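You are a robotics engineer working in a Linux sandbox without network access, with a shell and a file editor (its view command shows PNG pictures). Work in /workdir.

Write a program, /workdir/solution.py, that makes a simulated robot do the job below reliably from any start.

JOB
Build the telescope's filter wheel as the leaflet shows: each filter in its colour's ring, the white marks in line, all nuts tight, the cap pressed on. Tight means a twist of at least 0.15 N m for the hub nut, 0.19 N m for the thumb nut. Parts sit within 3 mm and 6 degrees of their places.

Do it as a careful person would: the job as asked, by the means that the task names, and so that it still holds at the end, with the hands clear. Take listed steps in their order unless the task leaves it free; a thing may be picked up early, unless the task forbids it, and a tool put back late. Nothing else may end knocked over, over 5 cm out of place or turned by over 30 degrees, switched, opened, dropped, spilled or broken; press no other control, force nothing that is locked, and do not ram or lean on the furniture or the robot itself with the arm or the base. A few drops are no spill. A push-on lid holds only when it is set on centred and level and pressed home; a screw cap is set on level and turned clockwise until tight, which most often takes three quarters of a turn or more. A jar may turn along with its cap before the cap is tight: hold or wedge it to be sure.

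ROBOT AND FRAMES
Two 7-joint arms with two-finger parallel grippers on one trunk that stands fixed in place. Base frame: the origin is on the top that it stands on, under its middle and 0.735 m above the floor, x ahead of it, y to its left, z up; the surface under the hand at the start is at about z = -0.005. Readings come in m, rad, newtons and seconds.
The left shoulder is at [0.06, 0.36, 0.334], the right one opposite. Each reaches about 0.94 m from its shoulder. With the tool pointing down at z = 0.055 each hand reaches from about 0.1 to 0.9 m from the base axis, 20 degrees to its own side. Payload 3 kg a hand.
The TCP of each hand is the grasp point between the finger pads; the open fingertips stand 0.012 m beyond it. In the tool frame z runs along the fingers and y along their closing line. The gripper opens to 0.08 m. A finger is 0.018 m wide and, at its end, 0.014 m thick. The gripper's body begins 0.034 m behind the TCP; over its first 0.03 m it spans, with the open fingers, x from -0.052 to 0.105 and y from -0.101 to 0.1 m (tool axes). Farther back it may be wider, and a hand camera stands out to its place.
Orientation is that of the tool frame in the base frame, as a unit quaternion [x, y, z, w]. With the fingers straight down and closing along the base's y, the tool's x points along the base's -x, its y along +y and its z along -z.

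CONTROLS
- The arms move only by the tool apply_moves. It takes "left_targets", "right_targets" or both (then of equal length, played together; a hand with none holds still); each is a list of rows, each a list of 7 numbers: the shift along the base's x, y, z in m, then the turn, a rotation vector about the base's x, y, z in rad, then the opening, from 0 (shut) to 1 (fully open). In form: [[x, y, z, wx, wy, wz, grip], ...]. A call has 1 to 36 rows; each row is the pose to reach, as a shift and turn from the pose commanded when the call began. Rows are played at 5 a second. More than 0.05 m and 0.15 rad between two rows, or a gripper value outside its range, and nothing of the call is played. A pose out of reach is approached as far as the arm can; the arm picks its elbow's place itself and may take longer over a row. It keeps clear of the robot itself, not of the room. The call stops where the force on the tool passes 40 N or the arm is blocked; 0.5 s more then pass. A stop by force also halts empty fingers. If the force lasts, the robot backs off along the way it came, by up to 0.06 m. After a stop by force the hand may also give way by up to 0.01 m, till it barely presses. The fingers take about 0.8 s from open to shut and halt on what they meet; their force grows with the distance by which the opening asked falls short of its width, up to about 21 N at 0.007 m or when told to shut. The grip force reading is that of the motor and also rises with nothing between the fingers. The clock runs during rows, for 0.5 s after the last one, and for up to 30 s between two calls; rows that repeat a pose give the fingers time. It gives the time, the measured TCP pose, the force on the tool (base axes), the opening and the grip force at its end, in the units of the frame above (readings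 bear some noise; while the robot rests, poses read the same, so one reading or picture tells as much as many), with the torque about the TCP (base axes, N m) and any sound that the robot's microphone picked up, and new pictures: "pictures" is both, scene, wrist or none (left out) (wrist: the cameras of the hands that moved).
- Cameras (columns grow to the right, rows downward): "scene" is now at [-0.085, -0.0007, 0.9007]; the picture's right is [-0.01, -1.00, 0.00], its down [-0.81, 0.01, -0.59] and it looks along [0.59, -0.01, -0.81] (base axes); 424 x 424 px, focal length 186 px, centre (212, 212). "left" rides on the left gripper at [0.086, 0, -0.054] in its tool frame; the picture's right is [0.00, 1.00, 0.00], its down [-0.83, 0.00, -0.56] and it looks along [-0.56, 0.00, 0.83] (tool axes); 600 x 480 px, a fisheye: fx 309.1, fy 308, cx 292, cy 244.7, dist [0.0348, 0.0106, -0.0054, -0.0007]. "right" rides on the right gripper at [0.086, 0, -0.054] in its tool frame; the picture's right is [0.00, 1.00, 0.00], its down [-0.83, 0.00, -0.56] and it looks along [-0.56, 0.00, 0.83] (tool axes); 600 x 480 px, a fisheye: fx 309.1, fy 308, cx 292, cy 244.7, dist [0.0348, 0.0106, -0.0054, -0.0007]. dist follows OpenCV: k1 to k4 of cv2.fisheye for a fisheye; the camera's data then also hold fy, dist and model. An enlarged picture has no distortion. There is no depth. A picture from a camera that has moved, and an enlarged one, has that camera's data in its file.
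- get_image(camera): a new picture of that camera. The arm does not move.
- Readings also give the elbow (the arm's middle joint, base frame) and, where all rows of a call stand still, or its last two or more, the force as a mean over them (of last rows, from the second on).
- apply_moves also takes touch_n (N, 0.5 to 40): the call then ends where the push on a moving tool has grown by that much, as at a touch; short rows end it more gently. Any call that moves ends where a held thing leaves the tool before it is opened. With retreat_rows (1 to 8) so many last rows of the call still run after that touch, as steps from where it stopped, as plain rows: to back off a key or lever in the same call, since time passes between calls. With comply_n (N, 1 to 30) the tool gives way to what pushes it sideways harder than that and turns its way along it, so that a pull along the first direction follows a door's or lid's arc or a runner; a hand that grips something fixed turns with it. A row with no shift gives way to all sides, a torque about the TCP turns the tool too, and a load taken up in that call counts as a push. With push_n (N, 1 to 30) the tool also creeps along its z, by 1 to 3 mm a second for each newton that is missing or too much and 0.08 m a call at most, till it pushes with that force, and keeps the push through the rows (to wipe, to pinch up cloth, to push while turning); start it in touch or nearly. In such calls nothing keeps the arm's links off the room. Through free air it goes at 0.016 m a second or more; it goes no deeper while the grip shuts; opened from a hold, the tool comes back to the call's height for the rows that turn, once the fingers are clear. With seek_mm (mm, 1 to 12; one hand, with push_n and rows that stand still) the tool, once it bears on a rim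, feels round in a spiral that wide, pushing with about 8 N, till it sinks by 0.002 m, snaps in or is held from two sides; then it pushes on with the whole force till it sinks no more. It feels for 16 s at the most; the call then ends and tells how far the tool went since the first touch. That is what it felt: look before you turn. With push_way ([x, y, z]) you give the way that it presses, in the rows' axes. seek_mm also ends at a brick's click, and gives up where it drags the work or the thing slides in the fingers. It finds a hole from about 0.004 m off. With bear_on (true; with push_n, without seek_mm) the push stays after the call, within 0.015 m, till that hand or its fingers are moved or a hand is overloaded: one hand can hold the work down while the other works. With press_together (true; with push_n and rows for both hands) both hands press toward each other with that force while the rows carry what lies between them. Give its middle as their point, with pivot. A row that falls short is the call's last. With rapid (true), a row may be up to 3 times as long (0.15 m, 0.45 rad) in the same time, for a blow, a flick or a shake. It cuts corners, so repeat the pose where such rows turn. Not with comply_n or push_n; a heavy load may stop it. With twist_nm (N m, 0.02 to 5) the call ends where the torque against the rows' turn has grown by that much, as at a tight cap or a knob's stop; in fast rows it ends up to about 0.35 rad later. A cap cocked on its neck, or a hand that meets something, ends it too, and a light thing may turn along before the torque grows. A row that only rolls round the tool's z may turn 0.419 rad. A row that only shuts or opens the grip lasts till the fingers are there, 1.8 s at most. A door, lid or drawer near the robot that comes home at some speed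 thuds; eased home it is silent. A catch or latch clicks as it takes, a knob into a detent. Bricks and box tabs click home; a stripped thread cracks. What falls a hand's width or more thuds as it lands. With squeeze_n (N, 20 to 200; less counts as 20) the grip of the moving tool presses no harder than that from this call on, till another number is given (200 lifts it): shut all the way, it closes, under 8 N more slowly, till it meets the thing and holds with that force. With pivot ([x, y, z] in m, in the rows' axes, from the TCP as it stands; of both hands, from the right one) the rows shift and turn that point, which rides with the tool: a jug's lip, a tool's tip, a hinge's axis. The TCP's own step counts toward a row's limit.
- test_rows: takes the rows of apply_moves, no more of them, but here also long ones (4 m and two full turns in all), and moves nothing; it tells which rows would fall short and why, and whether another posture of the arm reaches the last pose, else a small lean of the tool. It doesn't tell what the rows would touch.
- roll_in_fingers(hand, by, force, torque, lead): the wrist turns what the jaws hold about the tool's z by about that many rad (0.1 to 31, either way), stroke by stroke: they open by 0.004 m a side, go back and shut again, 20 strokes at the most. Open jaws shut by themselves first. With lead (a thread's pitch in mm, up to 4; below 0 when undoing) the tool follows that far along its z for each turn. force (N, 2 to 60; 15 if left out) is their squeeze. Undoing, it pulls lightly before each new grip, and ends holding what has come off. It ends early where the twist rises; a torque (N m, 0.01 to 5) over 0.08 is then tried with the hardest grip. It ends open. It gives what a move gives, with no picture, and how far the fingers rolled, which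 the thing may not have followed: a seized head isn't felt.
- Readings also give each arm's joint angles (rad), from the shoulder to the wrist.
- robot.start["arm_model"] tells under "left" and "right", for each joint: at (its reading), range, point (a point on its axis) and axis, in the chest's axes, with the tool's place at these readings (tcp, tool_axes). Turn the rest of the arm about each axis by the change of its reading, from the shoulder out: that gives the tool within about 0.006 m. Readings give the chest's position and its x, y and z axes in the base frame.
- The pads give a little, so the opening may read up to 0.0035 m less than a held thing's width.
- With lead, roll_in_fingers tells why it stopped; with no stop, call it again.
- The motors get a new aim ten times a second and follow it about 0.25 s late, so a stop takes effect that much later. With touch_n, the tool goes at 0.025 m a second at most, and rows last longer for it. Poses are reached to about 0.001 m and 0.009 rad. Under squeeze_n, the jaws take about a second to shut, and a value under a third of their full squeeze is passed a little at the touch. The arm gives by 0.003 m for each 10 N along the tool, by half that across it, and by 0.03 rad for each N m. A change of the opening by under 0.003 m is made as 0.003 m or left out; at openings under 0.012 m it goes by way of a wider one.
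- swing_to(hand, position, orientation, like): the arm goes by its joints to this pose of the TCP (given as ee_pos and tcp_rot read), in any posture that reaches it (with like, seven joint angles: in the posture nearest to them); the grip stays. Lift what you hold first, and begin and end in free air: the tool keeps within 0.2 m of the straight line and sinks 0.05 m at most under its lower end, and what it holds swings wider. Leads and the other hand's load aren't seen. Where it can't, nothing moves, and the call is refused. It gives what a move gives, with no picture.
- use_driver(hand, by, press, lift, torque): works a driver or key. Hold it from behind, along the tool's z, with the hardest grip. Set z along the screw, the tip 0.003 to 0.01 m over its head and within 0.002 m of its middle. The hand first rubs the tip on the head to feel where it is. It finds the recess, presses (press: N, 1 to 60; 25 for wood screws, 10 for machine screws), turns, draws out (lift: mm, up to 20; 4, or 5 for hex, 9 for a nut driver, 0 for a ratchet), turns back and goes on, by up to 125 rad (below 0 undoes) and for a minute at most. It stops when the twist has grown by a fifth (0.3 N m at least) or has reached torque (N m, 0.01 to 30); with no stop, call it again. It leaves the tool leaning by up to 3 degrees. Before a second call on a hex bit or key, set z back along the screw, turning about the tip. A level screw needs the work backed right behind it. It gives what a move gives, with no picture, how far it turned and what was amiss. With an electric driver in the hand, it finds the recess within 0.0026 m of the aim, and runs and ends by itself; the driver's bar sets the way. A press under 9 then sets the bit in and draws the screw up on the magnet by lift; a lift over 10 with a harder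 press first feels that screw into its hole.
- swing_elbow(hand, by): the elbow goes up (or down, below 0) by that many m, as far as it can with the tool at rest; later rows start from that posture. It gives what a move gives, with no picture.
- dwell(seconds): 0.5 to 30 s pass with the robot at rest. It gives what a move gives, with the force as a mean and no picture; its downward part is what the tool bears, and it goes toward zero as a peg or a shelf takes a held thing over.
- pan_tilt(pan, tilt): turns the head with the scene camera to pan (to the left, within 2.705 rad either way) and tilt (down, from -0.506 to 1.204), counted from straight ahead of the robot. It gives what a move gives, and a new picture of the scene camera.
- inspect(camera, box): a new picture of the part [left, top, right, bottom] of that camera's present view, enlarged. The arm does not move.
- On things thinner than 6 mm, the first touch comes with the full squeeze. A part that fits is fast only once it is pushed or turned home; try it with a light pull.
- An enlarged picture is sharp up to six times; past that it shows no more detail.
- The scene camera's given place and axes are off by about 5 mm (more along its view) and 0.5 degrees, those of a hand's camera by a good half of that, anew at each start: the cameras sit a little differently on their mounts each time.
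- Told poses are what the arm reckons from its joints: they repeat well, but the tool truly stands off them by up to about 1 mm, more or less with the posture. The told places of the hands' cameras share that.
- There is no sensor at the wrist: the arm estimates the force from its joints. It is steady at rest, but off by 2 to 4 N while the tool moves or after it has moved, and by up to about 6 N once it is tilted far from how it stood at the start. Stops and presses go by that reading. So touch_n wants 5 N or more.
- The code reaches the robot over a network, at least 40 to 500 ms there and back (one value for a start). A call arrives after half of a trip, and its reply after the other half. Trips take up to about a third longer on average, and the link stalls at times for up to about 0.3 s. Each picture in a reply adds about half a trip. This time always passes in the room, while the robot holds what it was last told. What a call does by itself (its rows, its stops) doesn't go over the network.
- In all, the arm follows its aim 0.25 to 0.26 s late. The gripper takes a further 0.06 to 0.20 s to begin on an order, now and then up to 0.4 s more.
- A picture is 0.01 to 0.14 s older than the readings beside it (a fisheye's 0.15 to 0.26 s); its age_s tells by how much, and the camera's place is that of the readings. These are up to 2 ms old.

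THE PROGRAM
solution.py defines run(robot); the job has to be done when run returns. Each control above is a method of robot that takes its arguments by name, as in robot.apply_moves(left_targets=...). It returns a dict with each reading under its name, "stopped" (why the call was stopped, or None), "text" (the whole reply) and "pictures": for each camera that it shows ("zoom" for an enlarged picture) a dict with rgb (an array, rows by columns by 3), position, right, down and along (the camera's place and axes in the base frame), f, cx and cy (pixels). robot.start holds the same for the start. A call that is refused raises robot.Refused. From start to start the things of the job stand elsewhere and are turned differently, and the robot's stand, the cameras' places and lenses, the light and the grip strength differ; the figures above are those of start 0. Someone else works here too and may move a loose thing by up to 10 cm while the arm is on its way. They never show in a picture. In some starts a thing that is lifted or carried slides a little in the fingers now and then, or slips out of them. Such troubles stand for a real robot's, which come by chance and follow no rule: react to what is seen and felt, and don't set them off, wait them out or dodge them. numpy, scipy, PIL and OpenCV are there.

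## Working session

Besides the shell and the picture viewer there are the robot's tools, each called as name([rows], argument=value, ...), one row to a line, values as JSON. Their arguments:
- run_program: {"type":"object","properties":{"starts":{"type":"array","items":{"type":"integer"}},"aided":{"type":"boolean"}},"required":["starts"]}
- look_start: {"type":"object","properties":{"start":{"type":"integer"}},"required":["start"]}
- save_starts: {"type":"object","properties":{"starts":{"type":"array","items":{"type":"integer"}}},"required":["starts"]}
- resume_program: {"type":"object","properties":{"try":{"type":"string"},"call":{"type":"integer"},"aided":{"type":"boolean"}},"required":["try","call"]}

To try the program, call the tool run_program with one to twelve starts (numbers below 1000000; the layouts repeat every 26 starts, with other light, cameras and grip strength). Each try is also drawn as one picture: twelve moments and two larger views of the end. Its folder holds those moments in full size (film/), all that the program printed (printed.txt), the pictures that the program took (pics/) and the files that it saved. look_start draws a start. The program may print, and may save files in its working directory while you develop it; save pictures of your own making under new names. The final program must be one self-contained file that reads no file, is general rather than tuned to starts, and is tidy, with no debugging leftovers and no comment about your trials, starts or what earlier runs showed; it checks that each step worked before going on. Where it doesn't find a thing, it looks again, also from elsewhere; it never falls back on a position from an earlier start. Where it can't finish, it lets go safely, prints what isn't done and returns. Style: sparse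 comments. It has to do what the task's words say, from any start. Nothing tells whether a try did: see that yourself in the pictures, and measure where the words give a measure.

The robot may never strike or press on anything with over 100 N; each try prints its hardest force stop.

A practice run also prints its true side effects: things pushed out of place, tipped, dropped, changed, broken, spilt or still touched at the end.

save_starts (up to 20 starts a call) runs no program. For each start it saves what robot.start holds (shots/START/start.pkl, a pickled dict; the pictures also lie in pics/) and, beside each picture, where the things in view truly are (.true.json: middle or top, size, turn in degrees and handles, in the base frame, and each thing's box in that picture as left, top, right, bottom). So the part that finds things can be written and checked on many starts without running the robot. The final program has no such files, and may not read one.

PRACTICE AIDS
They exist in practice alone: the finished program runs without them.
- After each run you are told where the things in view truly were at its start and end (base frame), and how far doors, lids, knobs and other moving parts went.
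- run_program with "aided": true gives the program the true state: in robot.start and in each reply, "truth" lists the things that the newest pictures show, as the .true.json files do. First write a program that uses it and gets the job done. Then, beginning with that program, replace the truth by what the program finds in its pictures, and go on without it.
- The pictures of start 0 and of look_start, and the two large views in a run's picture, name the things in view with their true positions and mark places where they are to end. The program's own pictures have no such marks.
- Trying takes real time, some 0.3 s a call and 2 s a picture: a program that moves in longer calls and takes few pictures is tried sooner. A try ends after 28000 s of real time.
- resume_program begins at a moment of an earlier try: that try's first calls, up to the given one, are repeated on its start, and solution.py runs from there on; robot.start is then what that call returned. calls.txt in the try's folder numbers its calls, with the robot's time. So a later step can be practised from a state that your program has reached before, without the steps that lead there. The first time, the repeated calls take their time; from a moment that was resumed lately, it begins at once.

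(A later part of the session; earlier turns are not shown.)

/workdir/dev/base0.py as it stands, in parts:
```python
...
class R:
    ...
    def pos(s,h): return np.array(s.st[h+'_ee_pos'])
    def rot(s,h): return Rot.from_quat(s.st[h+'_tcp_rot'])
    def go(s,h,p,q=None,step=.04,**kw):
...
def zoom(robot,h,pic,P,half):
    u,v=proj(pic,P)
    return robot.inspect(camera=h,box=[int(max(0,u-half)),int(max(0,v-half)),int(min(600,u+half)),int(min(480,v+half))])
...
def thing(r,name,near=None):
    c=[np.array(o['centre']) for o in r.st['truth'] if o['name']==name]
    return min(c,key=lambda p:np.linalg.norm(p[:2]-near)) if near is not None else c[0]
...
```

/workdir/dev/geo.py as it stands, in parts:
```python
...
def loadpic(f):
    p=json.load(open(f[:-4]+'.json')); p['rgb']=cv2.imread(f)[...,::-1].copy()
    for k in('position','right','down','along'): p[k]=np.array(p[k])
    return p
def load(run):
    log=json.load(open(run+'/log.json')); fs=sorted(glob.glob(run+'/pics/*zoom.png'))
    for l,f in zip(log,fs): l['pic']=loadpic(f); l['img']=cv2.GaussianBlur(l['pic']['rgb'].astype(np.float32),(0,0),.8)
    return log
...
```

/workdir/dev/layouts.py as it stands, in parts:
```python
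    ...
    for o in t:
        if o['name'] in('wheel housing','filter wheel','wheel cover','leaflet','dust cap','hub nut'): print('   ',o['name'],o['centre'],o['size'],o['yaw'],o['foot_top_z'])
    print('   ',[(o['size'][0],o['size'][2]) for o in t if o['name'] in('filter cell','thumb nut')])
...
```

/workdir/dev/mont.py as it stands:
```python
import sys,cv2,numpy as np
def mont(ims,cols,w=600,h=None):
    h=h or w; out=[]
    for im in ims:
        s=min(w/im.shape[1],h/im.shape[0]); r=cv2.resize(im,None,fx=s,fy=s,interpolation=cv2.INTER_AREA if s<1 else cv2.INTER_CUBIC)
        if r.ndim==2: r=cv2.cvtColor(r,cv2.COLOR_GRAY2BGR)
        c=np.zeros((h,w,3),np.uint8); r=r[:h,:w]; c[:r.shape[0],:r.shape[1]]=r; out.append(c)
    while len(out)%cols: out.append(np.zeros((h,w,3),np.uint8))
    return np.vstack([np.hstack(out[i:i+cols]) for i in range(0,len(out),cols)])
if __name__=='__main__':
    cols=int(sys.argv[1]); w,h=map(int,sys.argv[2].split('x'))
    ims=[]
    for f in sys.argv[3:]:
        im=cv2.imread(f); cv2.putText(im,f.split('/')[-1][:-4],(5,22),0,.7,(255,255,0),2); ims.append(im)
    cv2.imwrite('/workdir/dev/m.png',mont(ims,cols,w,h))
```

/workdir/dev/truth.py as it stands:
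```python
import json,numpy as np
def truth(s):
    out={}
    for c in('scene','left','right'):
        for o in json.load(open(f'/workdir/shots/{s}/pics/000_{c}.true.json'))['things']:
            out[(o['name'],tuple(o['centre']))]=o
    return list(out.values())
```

View /workdir/dev/m.png

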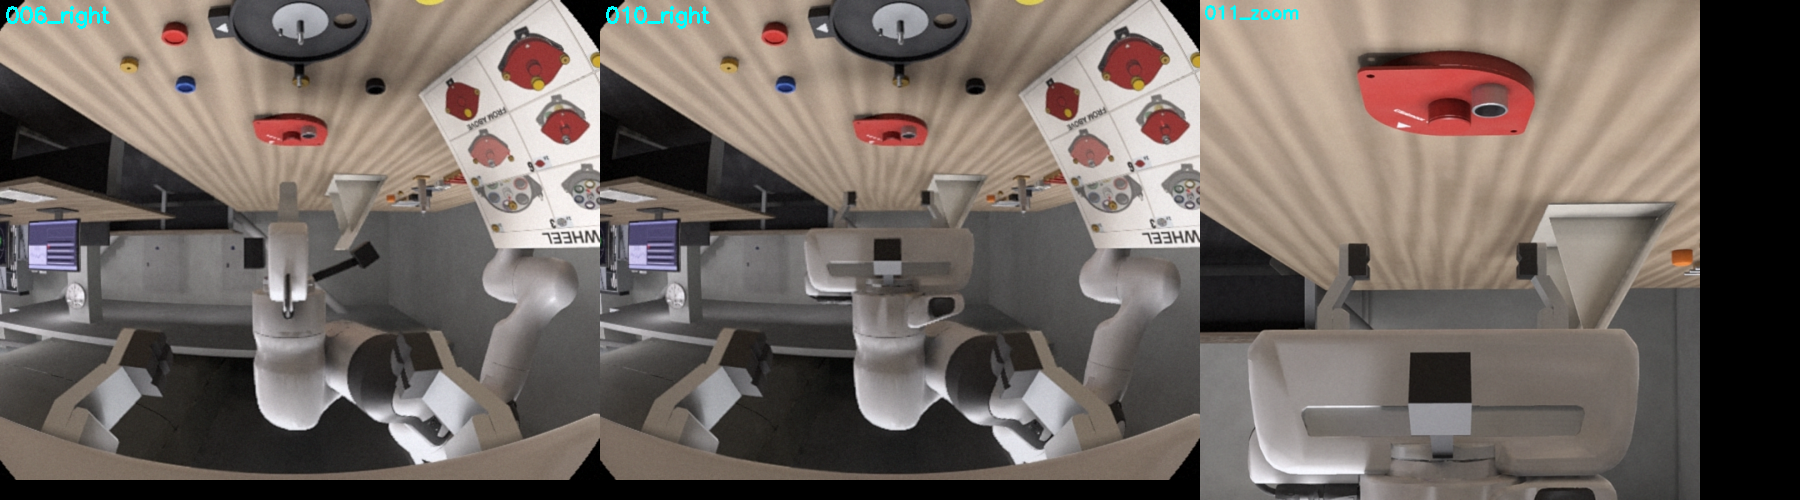

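```bash
mkdir -p /workdir/src; cd /workdir; cat > src/10_head.py <<'E'
"""Builds the solar filter wheel: wheel, hub nut, six filters, cover, two thumb nuts, dust cap.

Parts are found by fitting their edges to pictures of the hand cameras, whose mounts are measured
first. Each part is looked at before it is gripped, in the fingers, and again in its seat.
Lengths are in metres; a pose is a 4 x 4 matrix, and a part's origin is the middle of its foot.
"""
import itertools

import cv2
import numpy as np
from scipy.spatial.transform import Rotation

TURN = 2 * np.pi
UP = np.array([0.0, 0.0, 1.0])


class Setback(Exception):
    """A step did not work out; it may be tried again after a new look."""


# ---------------------------------------------------------------- poses

def frame(position=(0, 0, 0), turn=(0, 0, 0)):
    pose = np.eye(4)
    pose[:3, :3] = cv2.Rodrigues(np.array(turn, float))[0]
    pose[:3, 3] = position
    return pose


def level(x, y, z, yaw=0.0):
    return frame((x, y, z), (0, 0, yaw))


def shifted(pose, shift):
    return frame(shift) @ pose


def inverse(pose):
    return np.linalg.inv(pose)


def carry(pose, points):
    return np.asarray(points) @ pose[:3, :3].T + pose[:3, 3]


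def turn_between(start, end):
    return Rotation.from_matrix(end[:3, :3] @ start[:3, :3].T).as_rotvec()


def nudged(pose, shift, turn):
    """The pose shifted, and turned about its own origin, in the outer axes."""
    result = frame(turn=turn) @ pose
    result[:3, 3] = pose[:3, 3] + shift
    return result


def yaw_of(pose):
    return np.arctan2(pose[1, 0], pose[0, 0])


def lean_of(pose):
    return np.arccos(np.clip(pose[2, 2], -1, 1))


def wrap(angle):
    return (angle + np.pi) % TURN - np.pi


def norm(vectors):
    return np.linalg.norm(vectors, axis=-1)


def unit(vectors):
    return vectors / (norm(vectors)[..., None] + 1e-12)


def heading(angle):
    return np.array([np.cos(angle), np.sin(angle), 0.0])


E
cat > src/20_shapes.py <<'E'
# ---------------------------------------------------------------- shapes of the parts

class Shape:
    """Edge samples (point, tangent) and upright cylinders (x, y, radius, foot, top) of a thing."""

    def __init__(self, edges, solids=()):
        self.edges = np.vstack(edges)
        self.solids = list(solids)

    def __add__(self, other):
        return Shape([self.edges, other.edges], self.solids + other.solids)

    def at(self, pose):
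        edges = np.hstack([carry(pose, self.edges[:, :3]), self.edges[:, 3:] @ pose[:3, :3].T])
        z = pose[2, 3]
        return Shape([edges], [(*carry(pose, (x, y, 0))[:2], radius, foot + z, top + z)
                               for x, y, radius, foot, top in self.solids])


def circle(radius, z, count, centre=(0, 0), arc=(0, TURN)):
    angle = arc[0] + (np.arange(count) + 0.5) / count * (arc[1] - arc[0])
    cos, sin, zero = np.cos(angle), np.sin(angle), np.zeros(count)
    return np.stack([centre[0] + radius * cos, centre[1] + radius * sin, zero + z, -sin, cos, zero], 1)


def line(start, end, count):
    start, end = np.array(start, float), np.array(end, float)
    points = np.linspace(start, end, count + 2)[1:-1]
    return np.hstack([points, np.tile(unit(end - start), (count, 1))])


def white_mark(half_width, base, tip, z):
    corners = [(-half_width, base, z), (half_width, base, z), (0, tip, z)]
    return [line(corners[i - 1], corners[i], 8) for i in range(3)]


def eared_outline(z):
    body, ear = 0.078, 0.011
    half = np.arccos((body - ear) / STUD_X)
    edges = []
    for side in (0, np.pi):
        stud = STUD_X * heading(side)
        edges += [circle(body, z, 30, arc=(side + half, side + np.pi - half)),
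                  circle(ear, z, 10, stud, (side - half, side + half))]
        edges += [line(body * heading(a) + z * UP, stud + ear * heading(a) + z * UP, 14)
                  for a in (side - half, side + half)]
    return edges


def nut_shape(height):
    return Shape([circle(0.003, height, 30), circle(0.013, height - 0.00055, 60),
                  circle(0.013, height - 0.0086, 60)],
                 [(0, 0, 0.013, height - 0.0086, height)])


STUD_X = 0.092
STUDS = [(STUD_X, 0), (-STUD_X, 0)]
TUBE = (0, 0.05)
INDEX_PIN = 0.026 * heading(-TURN / 6)
COLOURS = ("blue", "purple", "black", "red", "yellow", "green")
RINGS = [0.05 * heading(TURN * (k + 0.5) / 6) for k in range(6)]
WHEEL_SEAT, COVER_SEAT = 0.014, 0.0205
SPINDLE_TOP, STUD_TOP = 0.046, 0.0485
PLATE_TOP, TUBE_TOP = 0.0145, 0.0326

HOUSING = Shape(
    [circle(0.0308, 0.01385, 80), circle(0.0739, 0.0198, 80), circle(0.078, 0.0198, 60),
     circle(0.01335, 0.011, 20, TUBE), circle(0.002, SPINDLE_TOP, 10),
     *(circle(0.002, STUD_TOP, 10, stud) for stud in STUDS),
     *(circle(0.007, 0.032, 14, stud) for stud in STUDS),
     *white_mark(0.0087, -0.0818, -0.0942, 0.0186), *eared_outline(0.011)],
    [(0, 0, 0.078, 0, 0.011), (0, 0, 0.004, 0, 0.033), (0, 0, 0.003, 0, SPINDLE_TOP),
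     *((*stud, 0.007, 0, 0.032) for stud in STUDS), *((*stud, 0.003, 0, STUD_TOP) for stud in STUDS)])
WHEEL = Shape(
    [circle(0.0715, 0.006, 90), circle(0.0042, 0.021, 20), circle(0.00367, 0.006, 20, INDEX_PIN),
     *(circle(0.0197, 0.006, 40, ring) for ring in RINGS)],
    [(0, 0, 0.0715, 0, 0.006), (0, 0, 0.013, 0, 0.021)])
COVER = Shape(
    [*eared_outline(PLATE_TOP), *white_mark(0.0089, -0.0617, -0.0744, PLATE_TOP),
     *(circle(0.00333, PLATE_TOP, 16, stud) for stud in STUDS), circle(0.019, 0.0335, 30),
     circle(0.0155, TUBE_TOP, 36, TUBE), circle(0.01315, TUBE_TOP, 36, TUBE)],
    [(0, 0, 0.078, 0, PLATE_TOP), (0, 0, 0.019, 0, 0.0343), (*TUBE, 0.0158, 0, TUBE_TOP),
     *((k * STUD_X, 0, 0.078 - 0.067 * abs(k), PLATE_TOP - 0.003, PLATE_TOP)
       for k in (-1, -0.85, -0.6, -0.3, 0.3, 0.6, 0.85, 1))])
FILTER = Shape([circle(0.0119, 0.016, 50), circle(0.016, 0.0155, 60), circle(0.016, 0.0064, 60)],
               [(0, 0, 0.016, 0.0064, 0.016), (0, 0, 0.014, 0, 0.016)])
CAP = Shape([circle(0.0175, 0.014, 30), circle(0.01835, 0.0132, 70), circle(0.01835, 0.0005, 70)],
            [(0, 0, 0.01835, 0.0005, 0.014)])
HUB_NUT, THUMB_NUT = nut_shape(0.011), nut_shape(0.013)


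E
cat > src/30_vision.py <<'E'
# ---------------------------------------------------------------- pictures

def behind_cylinders(points, eye, solids, margin):
    hidden = np.zeros(len(points), bool)
    rays = eye - points
    rise = np.maximum(rays[:, 2], 1e-6)
    for x, y, radius, foot, top in solids:
        enter = np.maximum((foot - points[:, 2]) / rise, 0)
        leave = (top + margin - points[:, 2]) / rise
        to_axis = (x, y) - points[:, :2]
        nearest = np.clip((to_axis * rays[:, :2]).sum(1) / (norm(rays[:, :2]) ** 2 + 1e-12), enter, leave)
        hidden |= (leave > 0) & (norm(rays[:, :2] * nearest[:, None] - to_axis) < radius + margin)
    return hidden


def behind_box(points, eye, low, high):
    rays = points - eye + 1e-12
    first, second = (np.array(low) - eye) / rays, (np.array(high) - eye) / rays
    enter, leave = np.minimum(first, second).max(-1), np.maximum(first, second).min(-1)
    return (enter < leave) & (enter < 1) & (leave > 0)


class Camera:
    """A hand camera where it stands: told pose, measured error of the mount, lens, and the hand."""

    def __init__(self, lens, told, mount, tool, gap):
        self.lens, self.told, self.mount, self.tool, self.gap = lens, told, mount, tool, gap
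        self.screens = []

    @property
    def pose(self):
        return self.told @ self.mount

    @property
    def eye(self):
        return self.pose[:3, 3]

    def project(self, points):
        x, y, z = np.moveaxis(carry(inverse(self.pose), points), -1, 0)
        lens = self.lens
        if lens.get("model") == "fisheye":
            off_axis = np.hypot(x, y) + 1e-12
            angle = np.minimum(np.arctan2(off_axis, z), 1.4)
            scale = angle * np.polyval([*lens["dist"][::-1], 1], angle ** 2) / off_axis
        else:
            scale = 1 / np.maximum(z, 1e-4)
        return np.stack([lens["cx"] - 0.5 + lens["f"] * scale * x,
                         lens["cy"] - 0.5 + lens.get("fy", lens["f"]) * scale * y], -1)

    def sees(self, points):
        """Which points lie in the picture, and neither behind the hand nor behind a screen."""
        pixels = self.project(points)
        size = np.array(self.lens["rgb"].shape[1::-1])
        seen = ((pixels > 3) & (pixels < size - 4)).all(-1)
        seen &= unit(points - self.eye) @ self.pose[:3, 2] > np.cos(1.04)
        to_tool = inverse(self.tool)
        local, eye = carry(to_tool, points), carry(to_tool, self.eye)
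        seen &= ~behind_box(local, eye, (-0.03, -0.11, -0.1), (0.026, 0.11, -0.032))
        for side in (-1, 1):
            inner = self.gap / 2 + 0.0005
            for thick, front in ((0.018, 0.013), (0.03, -0.008)):
                seen &= ~behind_box(local, eye, (-0.012, side * inner, -0.04),
                                    (0.012, side * (inner + thick), front))
        for shape, pose in self.screens:
            back = inverse(pose)
            seen &= ~behind_cylinders(carry(back, points), carry(back, self.eye), shape.solids, 0.0015)
        return seen


class Shot(Camera):
    def __init__(self, picture, mount, tool, gap):
        told = frame(picture["position"])
        told[:3, :3] = np.stack([picture["right"], picture["down"], picture["along"]], 1)
        super().__init__(picture, told, mount, tool, gap)
        self.image = cv2.GaussianBlur(np.asarray(picture["rgb"], np.float32), (0, 0), 0.8)

    def colours(self, points):
        """The picture at a grid of points (rows by columns by 3)."""
        pixels = self.project(points).astype(np.float32)
        return cv2.remap(self.image, pixels, None, cv2.INTER_LINEAR, borderMode=cv2.BORDER_REPLICATE)

    def visible_edges(self, shape, pose):
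        edges = shape.at(pose).edges
        shaded = behind_cylinders(shape.edges[:, :3], carry(inverse(pose), self.eye), shape.solids, -0.0006)
        return edges[self.sees(edges[:, :3]) & ~shaded]

    def plan_view(self, centre, span, step):
        """The picture redrawn on the level plane through centre, and where that plane is seen."""
        steps = np.arange(-round(span / step), round(span / step) + 1) * step
        grid = np.stack(np.meshgrid(steps, steps, [0.0], indexing="ij"), -1)[:, :, 0] + centre
        return grid, self.colours(grid), self.sees(grid.reshape(-1, 3)).reshape(grid.shape[:2])


def edge_offsets(shot, shape, pose, reach):
    """For each visible edge sample: how far across the line of sight the picture has that edge."""
    edges = shot.visible_edges(shape, pose)
    points, tangents = edges[:, :3], edges[:, 3:]
    pixel = norm(pose[:3, 3] - shot.eye) / shot.lens["f"]
    if not len(points):
        return points, points, np.zeros(0), np.zeros(0), pixel
    across = unit(np.cross(points - shot.eye, tangents))
    step = max(reach / 10, 0.5 * pixel)
    ticks = np.arange(-12, 13)
    grid = points[:, None] + across[:, None] * (ticks * step)[:, None]
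    profile = sum(shot.colours(grid + k * pixel * tangents[:, None]) for k in (-3, -1, 1, 3)) / 4
    profile = 22 * np.sqrt(profile + 12)
    slope = norm(profile[:, 2:] - profile[:, :-2]) * max(1.0, pixel / step)
    before, middle, after = slope[:, :-2], slope[:, 1:-1], slope[:, 2:]
    peaks = middle * (middle >= before) * (middle > after)
    best = np.arange(len(points)), np.argmax(np.sqrt(peaks) * np.exp(-0.5 * (ticks[2:-2] / 8) ** 2), 1)
    between = 0.5 * (before - after)[best] / ((before - 2 * middle + after)[best] - 1e-6)
    offsets = (best[1] - 10 + np.clip(between, -0.5, 0.5)) * step
    return points, across, offsets, np.clip((peaks[best] - 4) / 12, 0, 1), pixel


FLAT = (0.02, 0.02, 0.001, 1e-5, 1e-5, 0.2)
LOOSE = (0.01, 0.01, 0.01, 0.1, 0.1, 0.1)


def fit(shots, shape, pose, spread=FLAT, reach=0.003, calibrate=False):
    """The pose at which the shape's edges meet those in the shots, and the share that do.

    spread is the trust in the given pose (shift, then turn). With calibrate, the error of the
    shots' common mount is fitted too.
    """
    prior = np.r_[spread, [0.003] * 3, [0.006] * 3, [0.0002] * (3 * len(shots))]
    prior[6:12] *= 1 if calibrate else 1e-6
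    prior[12:] *= 1 if len(shots) > 1 else 1e-6
    total = np.zeros(len(prior))
    start, mount, share = pose, shots[0].mount, 0.0
    for window in np.geomspace(reach, 0.0005, 7):
        slopes, misses, weights, scales = [], [], [], []
        for k, shot in enumerate(shots):
            own = slice(12 + 3 * k, 15 + 3 * k)
            points, across, offsets, weight, pixel = edge_offsets(shot, shape, shifted(pose, total[own]), window)
            slope = np.zeros((len(points), len(prior)))
            slope[:, :3] = slope[:, own] = across
            slope[:, 3:6] = np.cross(points - pose[:3, 3], across)
            slope[:, 6:9] = -across @ shot.pose[:3, :3]
            slope[:, 9:12] = -np.cross(points - shot.eye, across) @ shot.pose[:3, :3]
            slopes.append(slope)
            misses.append(offsets)
            weights.append(weight)
            scales.append(np.full(len(points), max(window / 4, 0.7 * pixel)))
        slope, miss, weight, scale = (np.concatenate(x) for x in (slopes, misses, weights, scales))
        if len(miss) < 20:
            return pose, 0.0
        change = np.zeros(len(prior))
        for _ in range(6):
            rest = (miss - slope @ change) / scale
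            trust = weight / (1 + rest ** 2) / (2 * scale) ** 2
            change = np.linalg.solve(slope.T @ (slope * trust[:, None]) + np.diag(prior ** -2),
                                     slope.T @ (trust * miss) - total / prior ** 2)
        total += change
        pose = nudged(start, total[:3], total[3:6])
        share = np.mean((np.abs(rest) < 2) & (weight > 0.1))
        if calibrate:
            for shot in shots:
                shot.mount = mount @ frame(total[6:9], total[9:12])
    return pose, share


def sweep(shot, shape, pose, span, step, turns=(0.0,)):
    """The level pose within span of the given one at which the shape matches the picture best."""
    extent = norm(shape.edges[:, :2]).max()
    height = np.median(shape.edges[:, 2]) + pose[2, 3]
    half = int((extent + 0.012) / step)
    centre = np.r_[pose[:2, 3], height]
    grid, view, seen = shot.plan_view(centre, span + half * step, step)
    view = 22 * np.sqrt(view + 12)
    along_x, along_y = (cv2.Sobel(view, cv2.CV_32F, *order) / 4 for order in ((0, 1), (1, 0)))
    field = np.dstack([(along_x ** 2 - along_y ** 2).sum(2), (2 * along_x * along_y).sum(2)])
    field *= (seen / ((along_x ** 2 + along_y ** 2).sum(2) + 25 ** 2))[..., None]
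    field = cv2.GaussianBlur(field, (0, 0), 0.8)
    best = -np.inf, pose
    for turn in turns:
        turned = pose @ level(0, 0, 0, turn)
        shaded = behind_cylinders(shape.edges[:, :3], carry(inverse(turned), shot.eye), shape.solids, -0.0006)
        edges = shape.at(turned).edges[~shaded]
        rays = edges[:, :3] - shot.eye
        cells = np.rint((shot.eye + rays * (height - shot.eye[2]) / rays[:, 2:] - centre)[:, :2] / step)
        inside = (np.abs(cells) <= half).all(1)
        x, y = edges[inside, 3], edges[inside, 4]
        template = np.zeros((2 * half + 1, 2 * half + 1, 2), np.float32)
        np.add.at(template, tuple(cells[inside].astype(int).T + half), np.stack([y * y - x * x, -2 * x * y], 1))
        _, score, _, (column, row) = cv2.minMaxLoc(cv2.matchTemplate(field, template, cv2.TM_CCORR))
        if score / len(edges) > best[0]:
            best = score / len(edges), shifted(turned, grid[row + half, column + half] - centre)
    return best[1], best[0]


E
cat > dev/lib.py <<'E'
import glob,sys,json,pickle
sys.path.insert(0,'/workdir/dev')
for _f in sorted(glob.glob('/workdir/src/*.py')): exec(compile(open(_f).read(),_f,'exec'))
from mont import mont
from truth import truth
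np.set_printoptions(suppress=True,linewidth=170,precision=4)
def loadpic(f):
    p=json.load(open(f[:-4]+'.json')); p['rgb']=cv2.imread(f)[...,::-1].copy()
    for k in('position','right','down','along'): p[k]=np.array(p[k])
    return p
def qpose(p,q): return frame(p,Rotation.from_quat(q).as_rotvec())
def overlay(shot,items,text=''):
    im=np.ascontiguousarray(shot.lens['rgb'][...,::-1]).copy()
    for (shape,pose),col in zip(items,[(0,255,0),(255,0,255),(255,255,0),(0,128,255)]*9):
        for u in shot.project(shot.visible_edges(shape,pose)[:,:3]): cv2.circle(im,(int(u[0]*16),int(u[1]*16)),20,col,-1,cv2.LINE_AA,4)
    cv2.putText(im,text,(4,22),0,.7,(255,255,0),2)
    return im
def show(p): return '[%.2f %.2f %.2f] yaw %.2f lean %.2f'%(*(p[:3,3]*1e3),np.degrees(yaw_of(p)),np.degrees(lean_of(p)))
def startshots(s):
    d=pickle.load(open(f'/workdir/shots/{s}/start.pkl','rb'))
    return {h:Shot(d['pictures'][h],np.eye(4),qpose(d[h+'_ee_pos'],d[h+'_tcp_rot']),.08) for h in('left','right')}
def tpose(o):
    p=level(*o['centre'][:2],o['foot_top_z'][0],np.radians(o['yaw']))
    return p@level(0,.011,0) if o['name']=='wheel housing' else p
E
cat > dev/t1.py <<'E'
from lib import *
import time
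run='runs/007_start6'; L=json.load(open(run+'/log.json')); fs=sorted(glob.glob(run+'/pics/*zoom.png'))
for l,f in zip(L,fs): l['shot']=Shot(loadpic(f),np.eye(4),qpose(l['pos'],l['quat']),.08)
g=lambda *n:[l['shot'] for l in L if l['label'] in n]
def mm(m): return (m[:3,3]*1e3).round(2),(turn_between(np.eye(4),m)*1e3).round(1)
z=-.006;t=time.time()
for n,sh,p in[('housing',HOUSING,level(.586,.062,z,np.radians(90))),('wheel',WHEEL,level(.623,-.311,z,np.radians(-136))),('cover',COVER,level(.597,.416,z,np.radians(135)))]:
    p,s=fit(g(n),sh,p,(.02,.02,.02,.002,.002,.2),.006,True); print(n,show(p),s,mm(g(n)[0].mount),time.time()-t)
M={'right':g('wheel')[0].mount,'left':g('cover')[0].mount}
for l in L: l['shot'].mount=M[l['hand']]
ims=[]
for n,sh in[('filter',FILTER),('thumb',THUMB_NUT),('hub',HUB_NUT),('cap',CAP),('housing',HOUSING),('spindle',HOUSING)]:
    P=[l['P'] for l in L if l['label']==n][0]; p0=level(P[0],P[1],z) if sh is not HOUSING else level(.586,.062,z,np.radians(90))
    p,s=fit(g(n),sh,p0,(.02,.02,.02,1e-5,1e-5,.2)); print(n,show(p),s)
    for v in g(n):
        p1,sc=sweep(v,sh,shifted(p0,(.004,-.003,0)),.01,.0005)
        p,s=fit([v],sh,p1,(.02,.02,1e-5,1e-5,1e-5,.2),.002);p2,s2=fit([v],sh,p1,LOOSE,.002); print('    %.2f'%sc,show(p),'%.2f'%s,show(p2),'%.2f'%s2)
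E
python3 dev/t1.py
```

```text
housing [586.32 61.83 -6.19] yaw 90.25 lean 0.05 0.8248222365869424 (array([ 2.66, -1.55,  1.8 ]), array([ 3. , -1.1, -1.6])) 0.1623075008392334
wheel [623.24 -311.25 -5.92] yaw -135.80 lean 0.09 0.9937686263885126 (array([ 2.47, -1.61,  1.74]), array([ 2.2,  0.2, -2.6])) 0.3506326675415039
cover [596.68 416.00 -5.85] yaw 135.03 lean 0.08 0.9230014713094654 (array([-0.76, -1.76, -2.21]), array([ 3.6, -0.3, -0.4])) 0.4695096015930176
filter [636.06 -91.43 -6.33] yaw -0.62 lean 0.00 0.95
    0.66 [635.86 -91.25 -6.00] yaw -0.00 lean 0.00 0.96 [635.88 -91.19 -6.24] yaw -0.00 lean 0.22 0.97
    0.66 [636.04 -91.23 -6.00] yaw -0.00 lean 0.00 0.99 [636.23 -90.49 -6.33] yaw -0.00 lean 0.39 0.99
    0.65 [635.77 -91.88 -6.00] yaw 0.00 lean 0.00 1.00 [635.92 -91.76 -6.63] yaw -0.00 lean 0.80 1.00
    0.66 [636.21 -91.66 -6.00] yaw -0.00 lean 0.00 0.99 [636.40 -91.67 -6.28] yaw 0.00 lean 0.15 0.99
    0.50 [634.28 -91.18 -6.00] yaw 0.00 lean 0.00 0.77 [636.60 -91.23 -6.79] yaw 0.00 lean 0.10 0.78
    0.67 [636.07 -91.51 -6.00] yaw -0.00 lean 0.00 1.00 [636.50 -91.52 -6.81] yaw 0.00 lean 0.08 0.99
thumb [768.15 -129.85 -6.44] yaw -0.18 lean 0.00 0.9263803680981595
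    0.67 [767.69 -130.03 -6.00] yaw -0.00 lean 0.00 0.89 [768.17 -130.27 -8.14] yaw -0.03 lean 3.81 0.80
    0.51 [768.14 -129.60 -6.00] yaw 0.00 lean 0.00 0.91 [768.72 -129.60 -6.09] yaw -0.00 lean 0.77 0.97
    0.60 [768.03 -129.83 -6.00] yaw -0.00 lean 0.00 0.94 [768.34 -129.49 -7.07] yaw 0.00 lean 0.71 0.98
    0.57 [768.02 -130.23 -6.00] yaw 0.00 lean 0.00 0.97 [768.20 -130.06 -6.71] yaw 0.00 lean 0.20 0.98
hub [581.53 206.84 -7.16] yaw 0.07 lean 0.00 0.9482470784641068
    0.62 [581.60 207.42 -6.00] yaw 0.00 lean 0.00 0.86 [581.84 206.61 -8.18] yaw -0.05 lean 2.73 0.80
    0.73 [581.37 207.96 -6.00] yaw -0.00 lean 0.00 0.94 [581.46 206.77 -6.81] yaw 0.00 lean 0.10 0.98
    0.75 [581.29 206.97 -6.00] yaw -0.00 lean 0.00 0.84 [580.77 206.92 -11.19] yaw -0.03 lean 3.98 0.93
    0.63 [581.28 206.94 -6.00] yaw -0.00 lean 0.00 0.95 [582.08 206.94 -7.61] yaw -0.00 lean 0.13 0.97
    0.66 [581.38 207.39 -6.00] yaw 0.00 lean 0.00 0.98 [581.47 206.39 -7.95] yaw 0.00 lean 0.17 0.98
cap [458.39 -1.53 -5.37] yaw -0.43 lean 0.00 0.9294403892944039
    0.68 [458.10 -1.94 -6.00] yaw -0.00 lean 0.00 0.89 [458.30 -1.53 -4.93] yaw 0.00 lean 0.11 0.92
    0.68 [458.14 -1.90 -6.00] yaw -0.00 lean 0.00 0.90 [458.42 -1.84 -5.28] yaw -0.00 lean 0.12 0.94
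    0.62 [458.20 -1.52 -6.00] yaw -0.00 lean 0.00 0.85 [458.60 -0.97 -5.40] yaw -0.00 lean 0.30 0.95
housing [586.31 61.88 -6.05] yaw 90.33 lean 0.00 0.8241758241758241
    0.55 [586.51 62.09 -6.00] yaw 90.31 lean 0.00 0.82 [586.60 62.09 -6.21] yaw 90.33 lean 0.11 0.84
    0.62 [586.45 61.79 -6.00] yaw 90.30 lean 0.00 0.79 [586.44 61.78 -6.36] yaw 90.29 lean 0.23 0.85
    0.58 [586.18 61.91 -6.00] yaw 90.35 lean 0.00 0.85 [586.18 61.89 -5.94] yaw 90.35 lean 0.08 0.84
    0.49 [586.18 61.71 -6.00] yaw 90.33 lean 0.00 0.82 [586.20 61.75 -6.05] yaw 90.30 lean 0.10 0.81
    0.53 [586.16 61.80 -6.00] yaw 90.35 lean 0.00 0.83 [586.19 61.78 -5.91] yaw 90.38 lean 0.09 0.83
    0.59 [586.25 61.95 -6.00] yaw 90.31 lean 0.00 0.81 [586.26 61.95 -6.14] yaw 90.32 lean 0.17 0.81
    0.55 [586.40 61.82 -6.00] yaw 90.33 lean 0.00 0.82 [586.39 61.83 -5.97] yaw 90.35 lean 0.21 0.82
spindle [585.86 61.70 -6.24] yaw 90.28 lean 0.00 0.7688564476885644
    0.22 [585.74 62.54 -6.00] yaw 90.48 lean 0.00 0.84 [585.72 62.65 -5.93] yaw 90.51 lean 0.04 0.80
    0.20 [586.21 61.91 -6.00] yaw 90.38 lean 0.00 0.77 [586.36 62.00 -5.81] yaw 90.39 lean 0.07 0.77
    0.17 [585.54 61.46 -6.00] yaw 90.28 lean 0.00 0.97 [585.84 61.32 -6.50] yaw 90.30 lean 0.18 0.88
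```

```bash
cd /workdir && ls -la . src dev runs && cat src/10_head.py src/20_shapes.py
```

```text
.:
total 40
drwxr-xr-x  8 agent agent 4096 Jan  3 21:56 .
drwxr-xr-x 22 root  root  4096 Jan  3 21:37 ..
drwxr-xr-x  2 agent agent 4096 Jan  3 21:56 dev
drwxr-xr-x  2 agent agent 4096 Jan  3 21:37 pics
drwxr-xr-x  8 agent agent 4096 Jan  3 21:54 runs
drwxr-xr-x 42 agent agent 4096 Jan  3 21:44 shots
-rw-r--r--  1 agent agent 4697 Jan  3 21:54 solution.py
drwxr-xr-x  2 agent agent 4096 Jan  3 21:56 src
drwxr-xr-x  3 agent agent 4096 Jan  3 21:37 start0

dev:
total 10436
drwxr-xr-x 2 agent agent    4096 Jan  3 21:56 .
drwxr-xr-x 8 agent agent    4096 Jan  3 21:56 ..
-rw-r--r-- 1 agent agent    2512 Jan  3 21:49 base0.py
-rw-r--r-- 1 agent agent     785 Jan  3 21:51 f1.py
-rw-r--r-- 1 agent agent     989 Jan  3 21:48 f2.py
-rw-r--r-- 1 agent agent    2985 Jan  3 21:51 f3.py
-rw-r--r-- 1 agent agent    4664 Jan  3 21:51 geo.py
-rw-r--r-- 1 agent agent    1353 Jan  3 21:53 k1.py
-rw-r--r-- 1 agent agent     757 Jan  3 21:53 l1.py
-rw-r--r-- 1 agent agent   87137 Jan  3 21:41 layouts.png
-rw-r--r-- 1 agent agent    1588 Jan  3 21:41 layouts.py
-rw-r--r-- 1 agent agent 3478142 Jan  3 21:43 leaflet.png
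-rw-r--r-- 1 agent agent    1356 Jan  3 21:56 lib.py
-rw-r--r-- 1 agent agent 1244993 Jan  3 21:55 m.png
-rw-r--r-- 1 agent agent 2281586 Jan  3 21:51 m1.png
-rw-r--r-- 1 agent agent 1937763 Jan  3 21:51 m2.png
-rw-r--r-- 1 agent agent 1578363 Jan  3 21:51 m3.png
-rw-r--r-- 1 agent agent     820 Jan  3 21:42 mont.py
-rw-r--r-- 1 agent agent    1325 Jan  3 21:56 t1.py
-rw-r--r-- 1 agent agent     257 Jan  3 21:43 truth.py

runs:
total 32
drwxr-xr-x 8 agent agent 4096 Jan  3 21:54 .
drwxr-xr-x 8 agent agent 4096 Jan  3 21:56 ..
drwxr-xr-x 3 agent agent 4096 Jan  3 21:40 002_start1
drwxr-xr-x 4 agent agent 4096 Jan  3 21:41 003_start0
drwxr-xr-x 4 agent agent 4096 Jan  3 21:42 004_start0
drwxr-xr-x 4 agent agent 4096 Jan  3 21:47 006_start6
drwxr-xr-x 4 agent agent 4096 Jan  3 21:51 007_start6
drwxr-xr-x 4 agent agent 4096 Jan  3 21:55 008_start6

src:
total 32
drwxr-xr-x 2 agent agent 4096 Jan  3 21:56 .
drwxr-xr-x 8 agent agent 4096 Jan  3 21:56 ..
-rw-r--r-- 1 agent agent 1883 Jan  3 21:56 10_head.py
-rw-r--r-- 1 agent agent 4167 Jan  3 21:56 20_shapes.py
-rw-r--r-- 1 agent agent 9509 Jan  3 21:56 30_vision.py
"""Builds the solar filter wheel: wheel, hub nut, six filters, cover, two thumb nuts, dust cap.

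Parts are found by fitting their edges to pictures of the hand cameras, whose mounts are measured
first. Each part is looked at before it is gripped, in the fingers, and again in its seat.
Lengths are in metres; a pose is a 4 x 4 matrix, and a part's origin is the middle of its foot.
"""
import itertools

import cv2
import numpy as np
from scipy.spatial.transform import Rotation

TURN = 2 * np.pi
UP = np.array([0.0, 0.0, 1.0])


class Setback(Exception):
    """A step did not work out; it may be tried again after a new look."""


# ---------------------------------------------------------------- poses

def frame(position=(0, 0, 0), turn=(0, 0, 0)):
    pose = np.eye(4)
    pose[:3, :3] = cv2.Rodrigues(np.array(turn, float))[0]
    pose[:3, 3] = position
    return pose


def level(x, y, z, yaw=0.0):
    return frame((x, y, z), (0, 0, yaw))


def shifted(pose, shift):
    return frame(shift) @ pose


def inverse(pose):
    return np.linalg.inv(pose)


def carry(pose, points):
    return np.asarray(points) @ pose[:3, :3].T + pose[:3, 3]


def turn_between(start, end):
    return Rotation.from_matrix(end[:3, :3] @ start[:3, :3].T).as_rotvec()


def nudged(pose, shift, turn):
    """The pose shifted, and turned about its own origin, in the outer axes."""
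    result = frame(turn=turn) @ pose
    result[:3, 3] = pose[:3, 3] + shift
    return result


def yaw_of(pose):
    return np.arctan2(pose[1, 0], pose[0, 0])


def lean_of(pose):
    return np.arccos(np.clip(pose[2, 2], -1, 1))


def wrap(angle):
    return (angle + np.pi) % TURN - np.pi


def norm(vectors):
    return np.linalg.norm(vectors, axis=-1)


def unit(vectors):
    return vectors / (norm(vectors)[..., None] + 1e-12)


def heading(angle):
    return np.array([np.cos(angle), np.sin(angle), 0.0])


# ---------------------------------------------------------------- shapes of the parts

class Shape:
    """Edge samples (point, tangent) and upright cylinders (x, y, radius, foot, top) of a thing."""

    def __init__(self, edges, solids=()):
        self.edges = np.vstack(edges)
        self.solids = list(solids)

    def __add__(self, other):
        return Shape([self.edges, other.edges], self.solids + other.solids)

    def at(self, pose):
        edges = np.hstack([carry(pose, self.edges[:, :3]), self.edges[:, 3:] @ pose[:3, :3].T])
        z = pose[2, 3]
        return Shape([edges], [(*carry(pose, (x, y, 0))[:2], radius, foot + z, top + z)
                               for x, y, radius, foot, top in self.solids])


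def circle(radius, z, count, centre=(0, 0), arc=(0, TURN)):
    angle = arc[0] + (np.arange(count) + 0.5) / count * (arc[1] - arc[0])
    cos, sin, zero = np.cos(angle), np.sin(angle), np.zeros(count)
    return np.stack([centre[0] + radius * cos, centre[1] + radius * sin, zero + z, -sin, cos, zero], 1)


def line(start, end, count):
    start, end = np.array(start, float), np.array(end, float)
    points = np.linspace(start, end, count + 2)[1:-1]
    return np.hstack([points, np.tile(unit(end - start), (count, 1))])


def white_mark(half_width, base, tip, z):
    corners = [(-half_width, base, z), (half_width, base, z), (0, tip, z)]
    return [line(corners[i - 1], corners[i], 8) for i in range(3)]


def eared_outline(z):
    body, ear = 0.078, 0.011
    half = np.arccos((body - ear) / STUD_X)
    edges = []
    for side in (0, np.pi):
        stud = STUD_X * heading(side)
        edges += [circle(body, z, 30, arc=(side + half, side + np.pi - half)),
                  circle(ear, z, 10, stud, (side - half, side + half))]
        edges += [line(body * heading(a) + z * UP, stud + ear * heading(a) + z * UP, 14)
                  for a in (side - half, side + half)]
    return edges


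def nut_shape(height):
    return Shape([circle(0.003, height, 30), circle(0.013, height - 0.00055, 60),
                  circle(0.013, height - 0.0086, 60)],
                 [(0, 0, 0.013, height - 0.0086, height)])


STUD_X = 0.092
STUDS = [(STUD_X, 0), (-STUD_X, 0)]
TUBE = (0, 0.05)
INDEX_PIN = 0.026 * heading(-TURN / 6)
COLOURS = ("blue", "purple", "black", "red", "yellow", "green")
RINGS = [0.05 * heading(TURN * (k + 0.5) / 6) for k in range(6)]
WHEEL_SEAT, COVER_SEAT = 0.014, 0.0205
SPINDLE_TOP, STUD_TOP = 0.046, 0.0485
PLATE_TOP, TUBE_TOP = 0.0145, 0.0326

HOUSING = Shape(
    [circle(0.0308, 0.01385, 80), circle(0.0739, 0.0198, 80), circle(0.078, 0.0198, 60),
     circle(0.01335, 0.011, 20, TUBE), circle(0.002, SPINDLE_TOP, 10),
     *(circle(0.002, STUD_TOP, 10, stud) for stud in STUDS),
     *(circle(0.007, 0.032, 14, stud) for stud in STUDS),
     *white_mark(0.0087, -0.0818, -0.0942, 0.0186), *eared_outline(0.011)],
    [(0, 0, 0.078, 0, 0.011), (0, 0, 0.004, 0, 0.033), (0, 0, 0.003, 0, SPINDLE_TOP),
     *((*stud, 0.007, 0, 0.032) for stud in STUDS), *((*stud, 0.003, 0, STUD_TOP) for stud in STUDS)])
WHEEL = Shape(
    [circle(0.0715, 0.006, 90), circle(0.0042, 0.021, 20), circle(0.00367, 0.006, 20, INDEX_PIN),
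     *(circle(0.0197, 0.006, 40, ring) for ring in RINGS)],
    [(0, 0, 0.0715, 0, 0.006), (0, 0, 0.013, 0, 0.021)])
COVER = Shape(
    [*eared_outline(PLATE_TOP), *white_mark(0.0089, -0.0617, -0.0744, PLATE_TOP),
     *(circle(0.00333, PLATE_TOP, 16, stud) for stud in STUDS), circle(0.019, 0.0335, 30),
     circle(0.0155, TUBE_TOP, 36, TUBE), circle(0.01315, TUBE_TOP, 36, TUBE)],
    [(0, 0, 0.078, 0, PLATE_TOP), (0, 0, 0.019, 0, 0.0343), (*TUBE, 0.0158, 0, TUBE_TOP),
     *((k * STUD_X, 0, 0.078 - 0.067 * abs(k), PLATE_TOP - 0.003, PLATE_TOP)
       for k in (-1, -0.85, -0.6, -0.3, 0.3, 0.6, 0.85, 1))])
FILTER = Shape([circle(0.0119, 0.016, 50), circle(0.016, 0.0155, 60), circle(0.016, 0.0064, 60)],
               [(0, 0, 0.016, 0.0064, 0.016), (0, 0, 0.014, 0, 0.016)])
CAP = Shape([circle(0.0175, 0.014, 30), circle(0.01835, 0.0132, 70), circle(0.01835, 0.0005, 70)],
            [(0, 0, 0.01835, 0.0005, 0.014)])
HUB_NUT, THUMB_NUT = nut_shape(0.011), nut_shape(0.013)
```

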